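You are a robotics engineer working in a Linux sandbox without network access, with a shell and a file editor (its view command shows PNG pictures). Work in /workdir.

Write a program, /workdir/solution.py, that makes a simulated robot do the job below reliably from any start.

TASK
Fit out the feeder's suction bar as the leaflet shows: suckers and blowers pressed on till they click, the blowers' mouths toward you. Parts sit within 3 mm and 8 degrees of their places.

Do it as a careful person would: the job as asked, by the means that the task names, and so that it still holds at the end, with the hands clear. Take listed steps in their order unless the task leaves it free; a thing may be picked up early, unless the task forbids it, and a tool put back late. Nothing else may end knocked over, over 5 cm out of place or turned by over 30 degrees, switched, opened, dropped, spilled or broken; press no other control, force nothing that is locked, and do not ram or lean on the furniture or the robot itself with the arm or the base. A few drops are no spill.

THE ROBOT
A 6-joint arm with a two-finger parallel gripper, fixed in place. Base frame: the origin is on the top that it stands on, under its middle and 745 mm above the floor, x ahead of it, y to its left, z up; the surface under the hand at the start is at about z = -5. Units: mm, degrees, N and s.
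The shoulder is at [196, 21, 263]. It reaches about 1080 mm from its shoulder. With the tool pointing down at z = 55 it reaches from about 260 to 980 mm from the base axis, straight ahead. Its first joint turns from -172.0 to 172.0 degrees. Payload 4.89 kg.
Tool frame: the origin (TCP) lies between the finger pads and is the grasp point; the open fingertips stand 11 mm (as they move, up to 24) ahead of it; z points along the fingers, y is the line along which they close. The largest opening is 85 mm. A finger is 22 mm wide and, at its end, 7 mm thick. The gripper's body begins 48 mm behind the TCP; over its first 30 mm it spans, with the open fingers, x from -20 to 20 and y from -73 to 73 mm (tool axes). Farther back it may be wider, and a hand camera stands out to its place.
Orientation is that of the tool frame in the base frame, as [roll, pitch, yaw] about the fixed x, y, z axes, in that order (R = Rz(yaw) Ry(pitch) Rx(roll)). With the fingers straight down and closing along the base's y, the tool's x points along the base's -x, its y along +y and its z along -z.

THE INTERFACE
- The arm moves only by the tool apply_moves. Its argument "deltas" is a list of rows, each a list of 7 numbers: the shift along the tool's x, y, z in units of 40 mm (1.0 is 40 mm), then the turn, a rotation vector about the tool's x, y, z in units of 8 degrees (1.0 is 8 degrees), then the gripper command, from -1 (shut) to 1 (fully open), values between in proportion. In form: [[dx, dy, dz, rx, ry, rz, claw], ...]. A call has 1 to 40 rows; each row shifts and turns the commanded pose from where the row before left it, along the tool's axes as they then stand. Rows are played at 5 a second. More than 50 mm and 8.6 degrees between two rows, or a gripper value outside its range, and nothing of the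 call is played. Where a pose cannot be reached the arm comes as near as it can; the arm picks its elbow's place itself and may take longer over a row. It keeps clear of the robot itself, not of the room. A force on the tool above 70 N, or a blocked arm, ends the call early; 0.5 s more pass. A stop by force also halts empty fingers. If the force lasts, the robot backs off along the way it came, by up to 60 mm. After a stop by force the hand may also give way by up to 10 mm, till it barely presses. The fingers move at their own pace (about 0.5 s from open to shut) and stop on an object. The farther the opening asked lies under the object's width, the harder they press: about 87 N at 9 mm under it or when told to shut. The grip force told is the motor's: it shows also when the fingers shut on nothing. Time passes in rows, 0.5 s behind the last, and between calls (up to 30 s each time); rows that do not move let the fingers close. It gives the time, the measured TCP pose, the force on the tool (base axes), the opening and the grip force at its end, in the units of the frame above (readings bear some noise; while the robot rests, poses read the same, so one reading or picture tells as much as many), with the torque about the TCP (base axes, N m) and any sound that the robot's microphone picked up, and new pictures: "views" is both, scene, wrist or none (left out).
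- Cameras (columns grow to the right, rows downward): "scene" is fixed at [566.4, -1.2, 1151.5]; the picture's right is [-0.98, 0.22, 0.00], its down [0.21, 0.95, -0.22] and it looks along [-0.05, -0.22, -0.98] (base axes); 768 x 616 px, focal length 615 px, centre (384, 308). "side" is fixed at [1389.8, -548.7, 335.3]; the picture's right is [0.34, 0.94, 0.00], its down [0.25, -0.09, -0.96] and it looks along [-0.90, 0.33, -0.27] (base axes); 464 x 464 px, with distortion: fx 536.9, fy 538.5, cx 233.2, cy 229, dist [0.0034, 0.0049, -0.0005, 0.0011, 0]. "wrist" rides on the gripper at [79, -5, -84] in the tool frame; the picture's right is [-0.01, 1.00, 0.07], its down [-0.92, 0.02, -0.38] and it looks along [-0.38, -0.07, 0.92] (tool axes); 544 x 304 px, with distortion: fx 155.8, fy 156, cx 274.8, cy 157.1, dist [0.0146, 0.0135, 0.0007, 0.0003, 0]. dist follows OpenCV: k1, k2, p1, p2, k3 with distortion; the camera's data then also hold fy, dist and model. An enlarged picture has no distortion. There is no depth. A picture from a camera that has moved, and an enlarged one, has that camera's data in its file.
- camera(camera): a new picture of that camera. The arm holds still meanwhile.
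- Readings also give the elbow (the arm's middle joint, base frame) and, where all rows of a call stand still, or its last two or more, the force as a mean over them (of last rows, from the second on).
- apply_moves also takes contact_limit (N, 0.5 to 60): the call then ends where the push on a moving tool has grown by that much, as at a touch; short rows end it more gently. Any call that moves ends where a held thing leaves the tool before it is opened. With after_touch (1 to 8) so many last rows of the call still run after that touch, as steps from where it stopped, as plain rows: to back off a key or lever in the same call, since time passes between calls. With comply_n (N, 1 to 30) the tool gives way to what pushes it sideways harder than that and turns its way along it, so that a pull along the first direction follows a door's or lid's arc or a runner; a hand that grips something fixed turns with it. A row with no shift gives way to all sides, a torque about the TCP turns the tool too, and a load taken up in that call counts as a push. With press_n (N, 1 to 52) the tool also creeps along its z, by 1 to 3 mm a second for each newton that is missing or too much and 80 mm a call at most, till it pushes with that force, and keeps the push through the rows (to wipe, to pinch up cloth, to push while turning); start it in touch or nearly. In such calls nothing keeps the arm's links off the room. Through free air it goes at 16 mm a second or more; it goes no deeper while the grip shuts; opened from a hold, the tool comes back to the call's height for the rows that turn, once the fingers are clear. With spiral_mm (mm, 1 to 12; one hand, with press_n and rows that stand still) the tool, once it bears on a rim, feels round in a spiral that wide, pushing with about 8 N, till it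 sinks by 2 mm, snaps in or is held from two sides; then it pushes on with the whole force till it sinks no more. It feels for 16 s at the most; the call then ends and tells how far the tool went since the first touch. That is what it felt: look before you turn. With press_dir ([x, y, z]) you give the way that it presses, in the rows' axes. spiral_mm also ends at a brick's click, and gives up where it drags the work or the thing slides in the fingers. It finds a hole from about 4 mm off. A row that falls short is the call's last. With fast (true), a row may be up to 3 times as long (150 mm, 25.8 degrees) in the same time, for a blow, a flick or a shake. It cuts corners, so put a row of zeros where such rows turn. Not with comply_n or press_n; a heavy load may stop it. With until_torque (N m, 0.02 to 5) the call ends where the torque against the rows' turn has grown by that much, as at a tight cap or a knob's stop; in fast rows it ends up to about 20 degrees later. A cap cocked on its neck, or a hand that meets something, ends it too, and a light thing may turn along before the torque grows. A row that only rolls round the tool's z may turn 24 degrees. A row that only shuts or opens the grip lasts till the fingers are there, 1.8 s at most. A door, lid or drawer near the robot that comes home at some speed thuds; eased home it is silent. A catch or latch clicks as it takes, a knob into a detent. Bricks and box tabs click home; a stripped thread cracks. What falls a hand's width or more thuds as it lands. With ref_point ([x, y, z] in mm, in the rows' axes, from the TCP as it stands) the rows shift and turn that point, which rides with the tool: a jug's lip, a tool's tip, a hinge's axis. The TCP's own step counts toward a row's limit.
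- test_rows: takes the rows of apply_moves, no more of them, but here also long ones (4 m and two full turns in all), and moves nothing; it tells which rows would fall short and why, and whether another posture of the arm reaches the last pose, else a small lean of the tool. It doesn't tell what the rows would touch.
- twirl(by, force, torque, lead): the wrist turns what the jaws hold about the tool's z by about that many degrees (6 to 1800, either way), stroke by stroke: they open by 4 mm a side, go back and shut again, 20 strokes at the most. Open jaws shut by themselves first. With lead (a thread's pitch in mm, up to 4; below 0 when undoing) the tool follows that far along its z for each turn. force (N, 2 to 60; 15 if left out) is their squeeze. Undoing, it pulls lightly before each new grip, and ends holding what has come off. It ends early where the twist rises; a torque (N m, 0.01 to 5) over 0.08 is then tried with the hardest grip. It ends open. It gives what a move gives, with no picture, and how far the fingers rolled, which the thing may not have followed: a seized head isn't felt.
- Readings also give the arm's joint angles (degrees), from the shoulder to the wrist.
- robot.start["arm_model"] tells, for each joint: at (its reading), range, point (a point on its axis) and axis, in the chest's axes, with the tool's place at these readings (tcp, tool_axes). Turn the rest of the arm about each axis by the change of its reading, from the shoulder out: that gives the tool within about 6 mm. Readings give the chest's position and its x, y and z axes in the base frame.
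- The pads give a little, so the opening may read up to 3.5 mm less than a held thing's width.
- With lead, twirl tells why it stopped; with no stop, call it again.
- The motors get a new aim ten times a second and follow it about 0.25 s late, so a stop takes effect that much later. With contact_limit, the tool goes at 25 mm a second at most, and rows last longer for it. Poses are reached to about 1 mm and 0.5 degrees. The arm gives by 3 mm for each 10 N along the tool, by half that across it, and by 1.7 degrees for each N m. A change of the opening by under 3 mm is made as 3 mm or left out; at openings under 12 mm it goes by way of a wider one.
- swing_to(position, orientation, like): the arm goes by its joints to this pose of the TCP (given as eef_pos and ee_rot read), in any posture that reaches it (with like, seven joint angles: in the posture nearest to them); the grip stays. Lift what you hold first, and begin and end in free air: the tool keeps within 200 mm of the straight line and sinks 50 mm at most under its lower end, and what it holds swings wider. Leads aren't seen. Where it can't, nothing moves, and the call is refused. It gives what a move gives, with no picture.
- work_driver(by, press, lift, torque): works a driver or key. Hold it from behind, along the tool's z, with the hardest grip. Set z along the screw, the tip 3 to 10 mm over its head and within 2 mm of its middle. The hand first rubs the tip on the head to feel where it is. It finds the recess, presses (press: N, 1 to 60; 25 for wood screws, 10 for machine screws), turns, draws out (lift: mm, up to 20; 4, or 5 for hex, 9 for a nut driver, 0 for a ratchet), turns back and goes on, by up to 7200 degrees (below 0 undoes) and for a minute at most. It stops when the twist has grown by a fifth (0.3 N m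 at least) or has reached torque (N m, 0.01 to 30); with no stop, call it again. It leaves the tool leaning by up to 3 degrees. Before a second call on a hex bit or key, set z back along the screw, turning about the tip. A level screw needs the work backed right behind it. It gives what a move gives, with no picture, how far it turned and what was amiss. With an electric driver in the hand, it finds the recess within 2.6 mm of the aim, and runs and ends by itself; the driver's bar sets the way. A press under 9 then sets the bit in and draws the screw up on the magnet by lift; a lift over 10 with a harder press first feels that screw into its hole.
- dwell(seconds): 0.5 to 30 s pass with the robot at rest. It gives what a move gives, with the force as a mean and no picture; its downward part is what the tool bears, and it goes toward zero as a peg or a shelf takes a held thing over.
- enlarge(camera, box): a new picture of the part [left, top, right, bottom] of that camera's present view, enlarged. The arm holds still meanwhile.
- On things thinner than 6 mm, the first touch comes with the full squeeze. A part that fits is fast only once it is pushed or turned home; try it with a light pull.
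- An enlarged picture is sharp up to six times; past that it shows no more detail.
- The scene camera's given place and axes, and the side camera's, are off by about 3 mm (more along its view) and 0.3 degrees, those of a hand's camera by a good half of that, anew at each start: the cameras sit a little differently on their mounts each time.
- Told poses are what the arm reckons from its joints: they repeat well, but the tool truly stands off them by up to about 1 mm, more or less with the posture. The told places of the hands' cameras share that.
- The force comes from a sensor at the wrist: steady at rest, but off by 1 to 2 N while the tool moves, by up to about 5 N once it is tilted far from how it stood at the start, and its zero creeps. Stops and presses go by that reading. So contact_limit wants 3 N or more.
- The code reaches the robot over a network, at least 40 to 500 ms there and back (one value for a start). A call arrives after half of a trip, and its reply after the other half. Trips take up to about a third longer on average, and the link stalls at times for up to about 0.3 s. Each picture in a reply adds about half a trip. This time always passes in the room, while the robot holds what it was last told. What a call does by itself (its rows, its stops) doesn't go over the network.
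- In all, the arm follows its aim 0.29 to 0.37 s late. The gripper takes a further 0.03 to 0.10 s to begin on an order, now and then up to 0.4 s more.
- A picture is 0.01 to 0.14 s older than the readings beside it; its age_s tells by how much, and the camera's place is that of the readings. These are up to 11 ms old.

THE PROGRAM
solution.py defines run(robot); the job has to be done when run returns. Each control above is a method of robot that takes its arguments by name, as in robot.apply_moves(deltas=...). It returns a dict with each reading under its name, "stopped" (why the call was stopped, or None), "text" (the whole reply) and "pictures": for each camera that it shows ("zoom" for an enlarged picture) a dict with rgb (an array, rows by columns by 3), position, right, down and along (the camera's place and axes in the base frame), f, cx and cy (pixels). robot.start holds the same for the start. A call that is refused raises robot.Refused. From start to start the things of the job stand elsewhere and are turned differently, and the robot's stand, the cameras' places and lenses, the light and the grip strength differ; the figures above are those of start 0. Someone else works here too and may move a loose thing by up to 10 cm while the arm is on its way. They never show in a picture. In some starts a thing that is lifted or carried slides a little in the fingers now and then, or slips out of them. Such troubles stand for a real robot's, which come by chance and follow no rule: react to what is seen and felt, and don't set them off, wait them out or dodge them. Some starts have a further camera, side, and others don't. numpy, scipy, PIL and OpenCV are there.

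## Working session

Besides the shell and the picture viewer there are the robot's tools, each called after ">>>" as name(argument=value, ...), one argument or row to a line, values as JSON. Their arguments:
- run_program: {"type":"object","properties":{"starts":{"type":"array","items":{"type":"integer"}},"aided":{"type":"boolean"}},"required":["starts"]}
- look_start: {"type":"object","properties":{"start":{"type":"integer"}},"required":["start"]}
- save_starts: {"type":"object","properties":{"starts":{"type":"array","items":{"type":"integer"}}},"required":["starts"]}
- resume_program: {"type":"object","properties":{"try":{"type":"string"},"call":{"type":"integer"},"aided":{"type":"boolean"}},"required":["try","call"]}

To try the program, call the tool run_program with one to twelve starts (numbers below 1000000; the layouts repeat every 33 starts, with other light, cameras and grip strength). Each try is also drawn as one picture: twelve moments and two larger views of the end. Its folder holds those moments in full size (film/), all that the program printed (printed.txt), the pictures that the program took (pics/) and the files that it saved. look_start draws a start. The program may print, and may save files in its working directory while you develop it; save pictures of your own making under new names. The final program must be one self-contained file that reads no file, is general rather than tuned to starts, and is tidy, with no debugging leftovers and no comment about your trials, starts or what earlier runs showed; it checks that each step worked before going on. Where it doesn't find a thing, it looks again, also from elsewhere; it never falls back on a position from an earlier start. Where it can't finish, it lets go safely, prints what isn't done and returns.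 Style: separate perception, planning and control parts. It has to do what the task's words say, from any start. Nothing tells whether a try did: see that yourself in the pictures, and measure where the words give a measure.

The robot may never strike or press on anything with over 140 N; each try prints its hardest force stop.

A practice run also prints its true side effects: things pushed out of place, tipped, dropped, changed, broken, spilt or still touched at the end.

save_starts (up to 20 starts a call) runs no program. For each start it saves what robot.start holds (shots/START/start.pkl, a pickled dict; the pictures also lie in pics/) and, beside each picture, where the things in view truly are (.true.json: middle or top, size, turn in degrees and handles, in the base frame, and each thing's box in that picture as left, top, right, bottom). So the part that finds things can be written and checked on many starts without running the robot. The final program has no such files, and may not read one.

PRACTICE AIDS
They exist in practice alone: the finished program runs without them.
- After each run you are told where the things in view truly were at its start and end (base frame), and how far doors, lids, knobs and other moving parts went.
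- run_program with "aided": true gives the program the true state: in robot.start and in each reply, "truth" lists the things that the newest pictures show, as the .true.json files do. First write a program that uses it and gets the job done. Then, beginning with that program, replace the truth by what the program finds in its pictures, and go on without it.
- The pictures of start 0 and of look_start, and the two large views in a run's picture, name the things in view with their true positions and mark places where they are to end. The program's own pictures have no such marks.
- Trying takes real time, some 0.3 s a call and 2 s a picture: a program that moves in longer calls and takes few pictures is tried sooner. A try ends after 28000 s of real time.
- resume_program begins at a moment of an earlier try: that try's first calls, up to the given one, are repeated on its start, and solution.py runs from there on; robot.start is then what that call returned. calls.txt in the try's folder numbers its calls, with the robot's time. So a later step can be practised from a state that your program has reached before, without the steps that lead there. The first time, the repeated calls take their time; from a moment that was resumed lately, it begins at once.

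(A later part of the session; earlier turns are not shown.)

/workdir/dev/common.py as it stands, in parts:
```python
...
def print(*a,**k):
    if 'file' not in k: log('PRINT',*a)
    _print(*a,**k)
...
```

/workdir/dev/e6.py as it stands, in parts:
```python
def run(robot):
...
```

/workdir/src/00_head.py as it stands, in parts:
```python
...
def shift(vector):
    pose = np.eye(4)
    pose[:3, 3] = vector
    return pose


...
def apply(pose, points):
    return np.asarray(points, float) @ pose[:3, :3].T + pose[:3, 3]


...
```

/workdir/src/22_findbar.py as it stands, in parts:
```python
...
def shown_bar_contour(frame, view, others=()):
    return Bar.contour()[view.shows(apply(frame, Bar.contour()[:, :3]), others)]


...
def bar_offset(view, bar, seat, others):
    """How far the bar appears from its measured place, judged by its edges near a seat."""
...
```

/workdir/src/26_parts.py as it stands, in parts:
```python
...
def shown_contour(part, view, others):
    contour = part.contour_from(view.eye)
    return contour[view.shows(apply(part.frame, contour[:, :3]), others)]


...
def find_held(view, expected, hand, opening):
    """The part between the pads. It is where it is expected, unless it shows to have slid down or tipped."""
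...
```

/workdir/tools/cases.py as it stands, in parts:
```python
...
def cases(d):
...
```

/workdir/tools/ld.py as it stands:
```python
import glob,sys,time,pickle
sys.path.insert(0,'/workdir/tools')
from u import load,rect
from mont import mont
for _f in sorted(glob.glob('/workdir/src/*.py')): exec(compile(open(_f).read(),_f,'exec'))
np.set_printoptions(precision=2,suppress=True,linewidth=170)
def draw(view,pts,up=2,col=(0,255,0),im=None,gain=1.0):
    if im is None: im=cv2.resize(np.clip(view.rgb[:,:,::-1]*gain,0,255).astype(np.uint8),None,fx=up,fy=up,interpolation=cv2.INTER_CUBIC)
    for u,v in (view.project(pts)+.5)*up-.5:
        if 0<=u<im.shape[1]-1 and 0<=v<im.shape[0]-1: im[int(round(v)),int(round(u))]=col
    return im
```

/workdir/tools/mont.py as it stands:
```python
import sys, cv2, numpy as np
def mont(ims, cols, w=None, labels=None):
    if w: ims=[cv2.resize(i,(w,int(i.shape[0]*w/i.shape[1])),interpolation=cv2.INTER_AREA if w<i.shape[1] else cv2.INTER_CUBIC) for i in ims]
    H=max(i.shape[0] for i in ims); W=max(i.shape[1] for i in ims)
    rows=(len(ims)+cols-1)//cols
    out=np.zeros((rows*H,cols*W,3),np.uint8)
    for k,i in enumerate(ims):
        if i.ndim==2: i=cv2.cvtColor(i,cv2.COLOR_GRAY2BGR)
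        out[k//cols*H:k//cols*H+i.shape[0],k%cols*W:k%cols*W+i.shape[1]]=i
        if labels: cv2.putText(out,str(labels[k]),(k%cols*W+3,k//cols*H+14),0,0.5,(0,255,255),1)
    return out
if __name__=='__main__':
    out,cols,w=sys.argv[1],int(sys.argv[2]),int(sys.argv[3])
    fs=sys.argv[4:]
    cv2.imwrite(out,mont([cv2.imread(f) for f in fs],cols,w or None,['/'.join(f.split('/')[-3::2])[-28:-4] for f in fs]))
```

View /tmp/m.png

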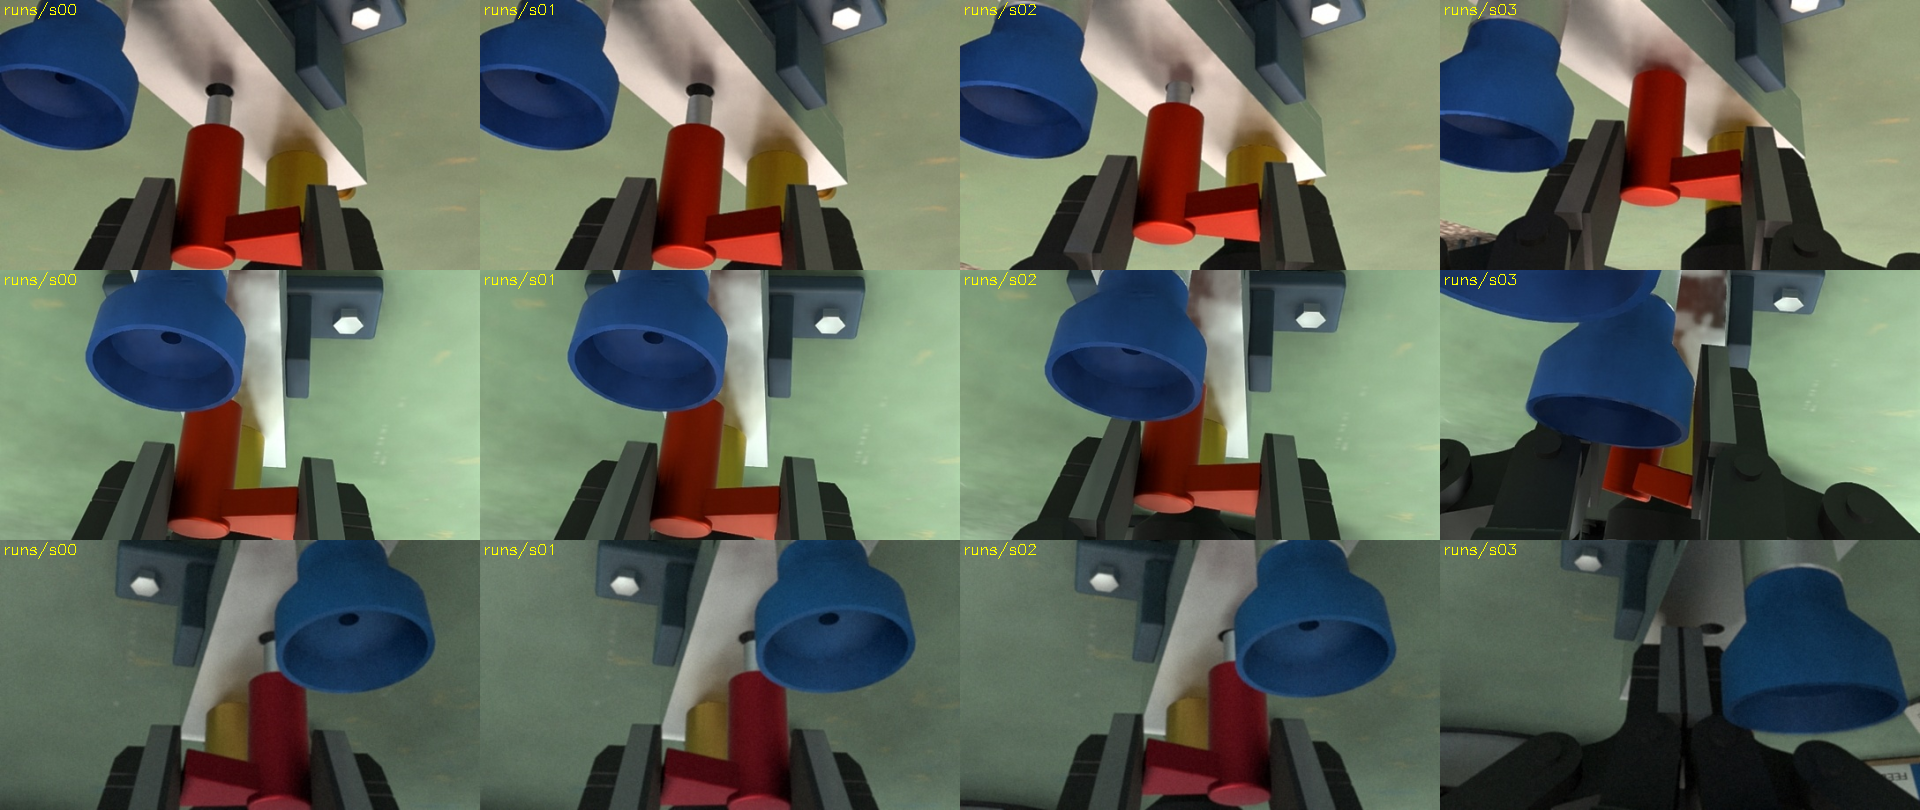

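```bash
cd /workdir && export OMP_NUM_THREADS=1 OPENBLAS_NUM_THREADS=1 && cat > /tmp/b1.py <<'E'
exec(open('/workdir/tools/ld.py').read()); exec(open('/workdir/tools/cases.py').read())
fs=[]
for d in ('016_start3','016_start1','016_start8','016_start5'):
    C=cases('runs/'+d)
    for i,(name,n,view,a,T) in enumerate(C):
        if name=='find_held' and a[0].kind.has_mouth and len(fs)<12 and (d!='016_start8' or n in(55,)):
            part,m=find_held(view,*a); _,_,_,(bar,seat,others),_=C[i+1]
            off=bar_offset(view,bar,seat,others)
            im=draw(view,apply(part.frame,shown_contour(part,view,[])[:,:3]),up=2)
            im=draw(view,apply(shift(off)@bar.frame,shown_bar_contour(bar.frame,view,others)[:,:3]),up=2,im=im,col=(255,0,255))
            im=cv2.dilate(im,np.ones((1,1))); h,w=im.shape[:2]
            f=f'/tmp/b_{d[-1]}_{n}.png'; cv2.imwrite(f,im[:,w//2-h*2//5:w//2+h*2//5]); fs.append(f); print(f,im.shape,off)
    del C
import subprocess; subprocess.run(['python3','tools/mont.py','/tmp/m.png','3','640']+fs[:6])
E
python3 /tmp/b1.py; grep -h -B1 -A2 "   spiral" runs/016_*/log.txt runs/013_*/log.txt | grep depth | cut -c1-90 | head -50; for k in brass steel black blue; do echo $k; cat runs/016_*/log.txt runs/013_*/log.txt | awk -v k=$k '/fetch/{c=$3} /deliver/{n=0} /depth/{if(c==k&&n==0)printf "%s ",$3; n++}'; echo; done
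```

```text
/tmp/b_3_62.png (614, 1088, 3) [ 0.26 -0.29  0.  ]
/tmp/b_3_71.png (614, 1088, 3) [-0.    0.76  0.  ]
/tmp/b_3_72.png (614, 1088, 3) [0.16 0.48 0.  ]
/tmp/b_1_55.png (614, 1088, 3) [0.96 0.29 0.  ]
/tmp/b_1_62.png (614, 1088, 3) [-0.51 -0.27  0.  ]
/tmp/b_8_55.png (614, 1088, 3) [0.07 0.1  0.  ]
/tmp/b_5_56.png (614, 1088, 3) [0.05 0.21 0.  ]
/tmp/b_5_57.png (614, 1088, 3) [0.37 0.36 0.  ]
/tmp/b_5_63.png (614, 1088, 3) [-0.33 -0.38  0.  ]
  320    depth 2.1 side [0.4 0.1] F [-0.6 -1.   0.9] grip 27.3 24
  322    depth 8.4 side [ 0.  -0.3] F [-1.6 -0.6  6.1] grip 27.5 25
  580    depth 3.0 side [-0.4  0.3] F [-0.4 -0.6  2.5] grip 32.4 25
  597    depth 4.4 side [-0.1  1.3] F [-0.7 -0.8  7.5] grip 32.4 25
  449    depth 1.5 side [-0.1 -0.2] F [0.  0.6 0.7] grip 25.2 31
  452    depth 6.8 side [ 0.1 -0.1] F [-1.9  0.3  7.1] grip 26.0 50
  511    depth 1.5 side [-0.2 -0.2] F [-1.1 -0.7  0.3] grip 26.0 49
  518    depth 6.3 side [-0.5 -1.3] F [-0.6 -0.8  8.5] grip 26.0 49
  259    depth 2.9 side [0.5 0.3] F [-0.3 -0.7 -0.2] grip 34.8 23
  265    depth 7.7 side [ 0.3 -0.6] F [-0.9 -0.2  6.9] grip 35.2 25
  361    depth 2.9 side [ 0.  -0.4] F [-0.3 -0.1 -0.1] grip 26.8 25
  368    depth 7.8 side [-0.2 -0.8] F [0.2 0.2 7.3] grip 27.2 28
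  432    depth 2.0 side [0.4 0. ] F [-0.3  0.1  1.3] grip 27.2 28
  436    depth 8.9 side [-0.6 -0.3] F [-2.2  0.2  7.7] grip 27.2 28
  604    depth -0.2 side [1.1 0.4] F [-0.5  0.3  2.4] grip 32.0 26
  626    depth 30.4 side [-6.1 -6.3] F [-1.2 -0.   8.5] grip 31.2 21
  277    depth 2.2 side [0.2 0.3] F [-0.2  0.   1.4] grip 35.3 30
  282    depth 7.0 side [0.1 1.1] F [0.2 1.7 7. ] grip 35.3 30
  371    depth 2.8 side [-0.1  0.4] F [-0.2 -0.2  0.1] grip 27.6 31
  377    depth 7.4 side [-0.4  1.3] F [0.8 0.7 7.9] grip 27.6 32
  220    depth 1.7 side [-0.1  0.2] F [-1.4  0.4  1.3] grip 33.7 32
  222    depth 7.9 side [-0.5  0.1] F [-2.3  1.2  6. ] grip 33.7 33
  548    depth 1.9 side [ 0.  -0.1] F [-1.  0.  0.] grip 25.5 31
  550    depth 7.9 side [-0.3  0.2] F [-1.9  2.2  5.3] grip 25.5 32
  252    depth 2.4 side [ 0.4 -0.1] F [ 0.8 -0.8 -0.3] grip 34.4 38
  254    depth 9.2 side [ 0.1 -0. ] F [0.1 1.  3.8] grip 34.7 40
  508    depth 3.5 side [ 0.3 -1. ] F [ 0.3 -1.9  0.7] grip 31.2 33
  525    depth 9.9 side [ 0.  -2.2] F [-0.4 -1.   6.6] grip 31.2 31
  730    depth -1.5 side [-0.1 -0.4] F [0.7 0.5 2.1] grip 31.2 36
  748    depth 0.7 side [-0.6 -2.3] F [-0.1 -0.1  7.8] grip 31.2 36
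  758    depth 0.3 side [ 0.1 -0.4] F [0.2 0.3 1.3] grip 31.2 36
  764    depth 10.1 side [ 1.3 -2.9] F [0.  0.1 5.5] grip 26.4 0
  303    depth 2.2 side [-0.   0.3] F [ 2.1 -0.3 -0.3] grip 35.2 40
  309    depth 7.1 side [-0.7  0.6] F [1.1 0.6 6.9] grip 35.2 40
  353    depth 1.5 side [ 0.4 -0.3] F [ 0.3  0.1 -0.3] grip 26.9 28
  360    depth 6.7 side [-0.3  0.6] F [0.9 0.8 6.5] grip 27.2 36
  403    depth 2.3 side [0.  0.2] F [ 0.5  0.8 -0.6] grip 27.2 36
  410    depth 7.3 side [-0.1  1.4] F [0.4 1.6 6.7] grip 27.2 36
  299    depth 2.7 side [ 0.4 -0.4] F [ 0.   0.1 -0.2] grip 34.8 14
  305    depth 7.9 side [-0.7 -0.9] F [-1.6 -1.3  7.4] grip 34.8 16
  442    depth 1.6 side [0.5 0.3] F [-0.1 -0.4 -0.1] grip 27.2 17
  445    depth 6.8 side [-0.1 -0.1] F [-2.2 -0.8  6.6] grip 27.2 17
  300    depth 1.4 side [ 0.3 -0.6] F [-0.3  0.4  0.4] grip 25.5 30
  304    depth 7.9 side [0.3 0.3] F [-0.9  2.2  7. ] grip 25.5 31
  331    depth 1.5 side [ 0.4 -0.4] F [-0.4 -0.3  0. ] grip 25.5 29
  333    depth 7.9 side [-0.   0.2] F [-1.   1.2  5.2] grip 25.5 29
  363    depth 0.2 side [0.5 0. ] F [-0.8 -1.5 -0.2] grip 30.0 28
  366    depth 8.7 side [0.5 0.6] F [-1.  -0.2  4.9] grip 30.0 29
brass
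34.3 35.1 32.6 32.9 33.2 33.8 34.5 34.3 32.9 32.9 33.8 33.3 34.4 33.6 32.9 34.0 33.5 34.4 34.2 34.5 33.2 33.7 32.7 31.9 
steel
23.7 17.0 22.6 23.3 24.3 23.0 24.7 24.8 23.4 23.5 24.2 24.2 24.1 16.2 24.5 24.1 23.0 23.7 24.6 24.2 24.0 23.1 23.4 
black
7.5 7.6 6.4 6.9 2.9 7.7 8.6 2.2 1.7 6.3 2.4 7.3 8.1 7.4 7.8 8.8 4.0 2.2 2.7 6.8 6.9 7.3 
blue
2.1 7.7 1.5 1.5 2.9 2.0 7.3 2.8 1.9 7.1 7.2 7.1 7.7 7.0 7.1 1.5 2.3 1.6 6.6 1.4 1.5 
```

View /tmp/m.png

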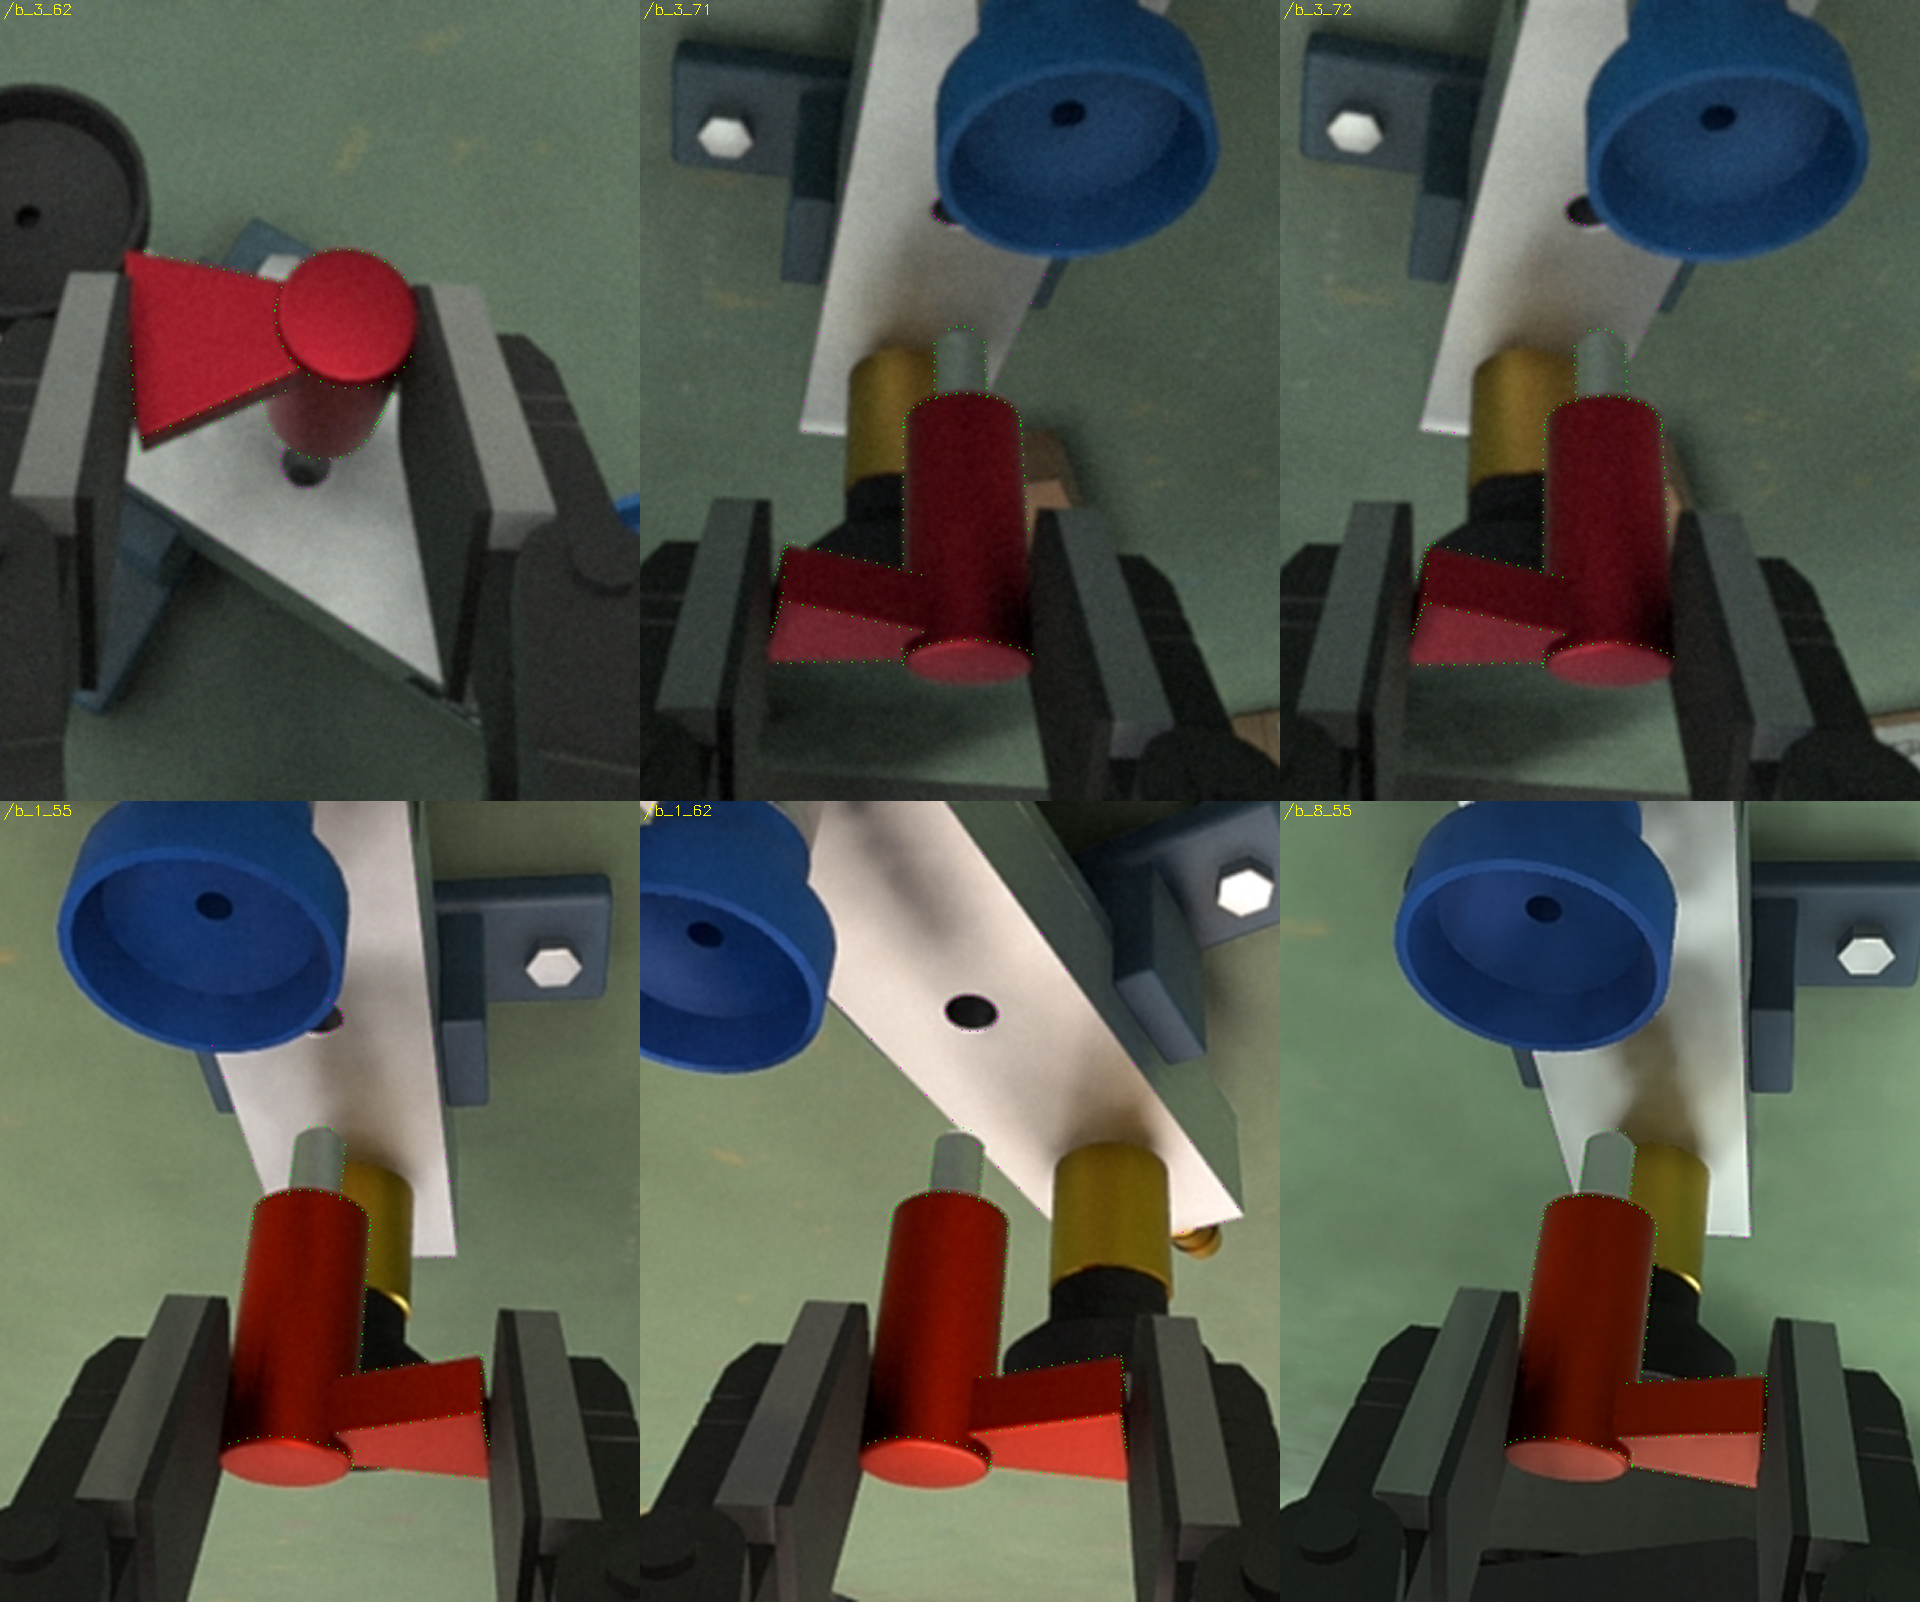

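```bash
cd /workdir && echo == 7; awk '/fetch black/{f=1} /fetch blue/{f=0} f' runs/016_start7/log.txt | grep -v "held\|depth" | cut -c1-150 | head -70; echo == 12; awk '/fetch red/{f=1} f' runs/016_start12/log.txt | grep -v "held\|depth" | cut -c1-150 | head -64
```

```text
== 7
  198 fetch black [ 350.6 -152.5    7.2] tilt 0 yaw -165 lean 0 w 34
  201       fit042 black sup 0.75 (True, 0)
  201    hover [ 350.9 -154.1    7.2] moved [ 0.3 -1.6  0. ] merit 0.75 ERR [-0.1 -0.1  0.2] tilt 0/0
  210    grip 28.5 of 33.8, 4 N [-0.9  0.   2.6]
  211 deliver -125 yaw -180 lean 0 descent 33.5
  213       fit043 black sup 0.80 (True, 0)
  213    load ERR [-0.6  0.2  0.4] tilt 0/0
  213    aim: bar [ 0.3 -0.4  0. ] hand [-0.3  0.7 -0.2] [ 0.  0. -0.]
  220    spiral
  225       fit044 black sup 0.91 (True, 0)
  225    seated: height 0.6 angle 0.0 ERR [ 0.  -0.4  0.4] tilt 0/0
  225 fetch black [167.2 -39.9   7.2] tilt 0 yaw -120 lean 52 w 34
  231       fit045 black sup 0.00 (True, 0)
  238       fit046 black sup 0.21 (True, 0)
  238 PRINT big black sucker: it is not where it was seen
  238       fit047 black sup 0.51 (True, 0)
  238    lead scene black [166. -40.] merit 0.51 ERR [-1.8  1.1  0.2] tilt 0/0
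  238 fetch black [167.2 -39.9   7.2] tilt 0 yaw -120 lean 52 w 34
  248       fit048 black sup 0.00 (True, 0)
  255       fit049 black sup 0.21 (True, 0)
  255 PRINT big black sucker: it is not where it was seen
  255       fit050 black sup 0.52 (True, 0)
  255    lead scene black [166. -40.] merit 0.52 ERR [-1.8  1.1  0.2] tilt 0/0
  255       fit051 black sup 0.00 (True, 0)
  255    lead scene black [ 998. -788.] merit 0.00 ERR [ 676.7 -503.4  -67.8] tilt 0/0
  255       fit052 black sup 0.00 (True, 0)
  255    lead scene black [134.  10.] merit 0.00 ERR [-36.3  45.1   0.2] tilt 0/0
  255       fit053 black sup 0.00 (True, 0)
  255    lead scene black [ 132. -204.] merit 0.00 ERR [ -35.9 -148.4    0.2] tilt 0/0
  255       fit054 black sup 0.21 (True, 0)
  255    lead wrist black [170. -40.] merit 0.21 ERR [-0.3 -0.3  0.2] tilt 0/0
  255       fit055 black sup 0.00 (True, 0)
  255    lead wrist black [ -18. -350.] merit 0.00 ERR [-332.1  -57.   -67.8] tilt 0/0
  255       fit056 black sup 0.00 (True, 0)
  255    lead wrist black [  56. -280.] merit 0.00 ERR [-114.  -242.7    0.2] tilt 0/0
  255       fit057 black sup 0.00 (True, 0)
  255    lead wrist black [116.  62.] merit 0.00 ERR [-69.5  93.7   0.2] tilt 0/0
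  266       fit058 black sup 0.00 (False, 0)
  266    lead scene black [ 132. -206.] merit 0.00 ERR [ -39.8 -179.2    0.2] tilt 0/0
  266       fit059 black sup 0.00 (False, 0)
  266    lead scene black [ -22. -206.] merit 0.00 ERR [-181.8 -179.4    0.2] tilt 0/0
  266       fit060 black sup 0.00 (False, 0)
  266    lead scene black [  34. -208.] merit 0.00 ERR [-147.1 -179.3    0.2] tilt 0/0
  273       fit061 black sup 0.52 (True, 0)
  273    lead scene black [166. -40.] merit 0.52 ERR [-1.8  1.1  0.2] tilt 0/0
  273 fetch black [167.2 -39.9   7.2] tilt 0 yaw -120 lean 52 w 34
  282       fit062 black sup 0.00 (True, 0)
  289       fit063 black sup 0.20 (True, 0)
  289 PRINT big black sucker: it is not where it was seen
  289       fit064 black sup 0.52 (True, 0)
  289    lead scene black [166. -40.] merit 0.52 ERR [-1.8  1.1  0.2] tilt 0/0
  289       fit065 black sup 0.00 (True, 0)
  289    lead scene black [ 996. -788.] merit 0.00 ERR [ 690.3 -495.5  -67.8] tilt 0/0
  289       fit066 black sup 0.00 (True, 0)
  289    lead scene black [ 132. -204.] merit 0.00 ERR [ -35.9 -148.4    0.2] tilt 0/0
  289       fit067 black sup 0.00 (True, 0)
  289    lead scene black [ 868. -862.] merit 0.00 ERR [ 561.8 -563.   -67.8] tilt 0/0
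  289       fit068 black sup 0.18 (True, 0)
  289    lead wrist black [170. -40.] merit 0.18 ERR [-0.3 -0.3  0.2] tilt 0/0
  289       fit069 black sup 0.00 (True, 0)
  289    lead wrist black [  54. -282.] merit 0.00 ERR [-102.6 -231.5    0.2] tilt 0/0
  289       fit070 black sup 0.00 (True, 0)
  289    lead wrist black [ -18. -350.] merit 0.00 ERR [-332.6  -57.   -67.8] tilt 0/0
  289       fit071 black sup 0.00 (True, 0)
  289    lead wrist black [116.  60.] merit 0.00 ERR [-66.7  90.6   0.2] tilt 0/0
  301       fit072 black sup 0.00 (True, 0)
  301    lead scene black [ 130. -204.] merit 0.00 ERR [ -36.  -148.4    0.2] tilt 0/0
  301       fit073 black sup 0.00 (False, 0)
  301    lead scene black [  -8. -206.] merit 0.00 ERR [-190.5 -179.4    0.2] tilt 0/0
  301       fit074 black sup 0.00 (False, 0)
== 12
  549 fetch red [604.2  15.5  -1. ] tilt 90 yaw -100 lean 0 w 31
  556       fit045 red sup 0.00 (True, 90)
  560       fit046 red sup 0.00 (True, 90)
  565       fit047 red sup 0.00 (True, 90)
  565 PRINT red blower: it is not where it was seen
  565 fetch red [855.9  34.1  -1. ] tilt 90 yaw 177 lean 10 w 31
  574       fit048 red sup 0.59 (True, 90)
  574    hover [852.8  34.5  -1. ] moved [-3.1  0.4  0. ] merit 0.59 ERR [ 0.  -0.5  0.9] tilt 90/90 yaw 101/-79.0
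  585    grip 30.4 of 30.8, 46 N [-0.3 -0.3  0.8]
  587 deliver BENCH yaw 16 lean 10 descent 45.0
  600       fit049 red sup 0.65 (True, 90)
  600    hover [ 602.8 -210.2   -1. ] moved [-0.2 -0.1 -1. ] merit 0.65 ERR [ 0.2  0.6 -0.1] tilt 90/90 yaw -60/121.0
  600 fetch red [ 602.8 -210.2   -1. ] tilt 90 yaw 16 lean 58 w 31
  609       fit050 red sup 0.76 (True, 90)
  609    hover [ 602.5 -210.5   -1. ] moved [-0.3 -0.2 -0. ] merit 0.76 ERR [-0.1  0.4 -0.1] tilt 90/90 yaw -60/121.0
  616    grip 30.4 of 30.8, 46 N [ 1.1  0.1 -1.6]
  618 deliver -75 yaw -7 lean -32 descent 38.1
  622       fit051 red sup 0.68 (True, 0)
  622    load ERR [1.  0.6 1.2] tilt 0/0 yaw -74/14.0
  622    aim: bar [-0.   0.4  0. ] hand [-0.3  1.1  0.2] [ 1.2 -0.   1.9]
  636       fit052 red sup 0.72 (True, 0)
  636    seated: height 5.7 angle 2.0 ERR [ 0.8 -0.2  0.5] tilt 0/0 yaw -78/11.0
  636 press yaw -15 lean 0
  662    !! ['heard: snap'] 
  662    pressed [-0.6  0.1 17.5] touch at 0.2, end -5.6 side [-0.4  0.1]
  662    felt height -0.1
  665       fit053 red sup 0.90 (True, 0)
  665    seated: height -0.2 angle 2.6 ERR [ 0.6  0.  -0.3] tilt 0/0 yaw -79/11.0
  665       fit054 red sup 0.00 (True, 90)
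  665    lead wrist red [592.  17.] merit 0.00 ERR [0.1 0.5 0.9] tilt 90/90 yaw -176/5.0
  675       fit055 red sup 0.66 (True, 90)
  675    lead scene red [598.  15.] merit 0.66 ERR [4.2 0.5 0.9] tilt 90/90 yaw -176/5.0
  675 fetch red [604.2  15.5  -1. ] tilt 90 yaw -100 lean 0 w 31
  683       fit056 red sup 0.00 (True, 90)
  686       fit057 red sup 0.00 (True, 90)
  691       fit058 red sup 0.00 (True, 90)
  691 PRINT red blower: it is not where it was seen
  691       fit059 red sup 0.60 (True, 90)
  691    lead scene red [598.  15.] merit 0.60 ERR [4.2 0.5 0.9] tilt 90/90 yaw -176/5.0
  691 fetch red [604.2  15.5  -1. ] tilt 90 yaw -100 lean 0 w 31
  700       fit060 red sup 0.00 (True, 90)
  703       fit061 red sup 0.00 (True, 90)
  708       fit062 red sup 0.00 (True, 90)
  708 PRINT red blower: it is not where it was seen
  708       fit063 red sup 0.60 (True, 90)
  708    lead scene red [598.  15.] merit 0.60 ERR [4.2 0.5 0.9] tilt 90/90 yaw -176/5.0
  708       fit064 red sup 0.00 (True, 90)
  708    lead wrist red [590.  15.] merit 0.00 ERR [ 0.3 -0.   0.9] tilt 90/90 yaw -176/5.0
  716       fit065 red sup 0.65 (True, 90)
  716    lead scene red [598.  15.] merit 0.65 ERR [4.2 0.5 0.9] tilt 90/90 yaw -176/5.0
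  716 fetch red [604.2  15.5  -1. ] tilt 90 yaw -100 lean 0 w 31
  724       fit066 red sup 0.00 (True, 90)
  727       fit067 red sup 0.00 (True, 90)
  732       fit068 red sup 0.00 (True, 90)
  732 PRINT red blower: it is not where it was seen
  732       fit069 red sup 0.61 (True, 90)
  732    lead scene red [598.  15.] merit 0.61 ERR [4.2 0.5 0.9] tilt 90/90 yaw -176/5.0
  732       fit070 red sup 0.00 (True, 90)
  732    lead wrist red [590.  15.] merit 0.00 ERR [ 0.1 -0.2  0.9] tilt 90/90 yaw -176/5.0
  741       fit071 red sup 0.66 (True, 90)
  741    lead scene red [598.  15.] merit 0.66 ERR [4.2 0.5 0.9] tilt 90/90 yaw -176/5.0
  741       fit072 red sup 0.00 (True, 90)
  741    lead wrist red [596.  17.] merit 0.00 ERR [0.2 0.7 0.9] tilt 90/90 yaw -176/5.0
  749       fit073 red sup 0.64 (True, 90)
```

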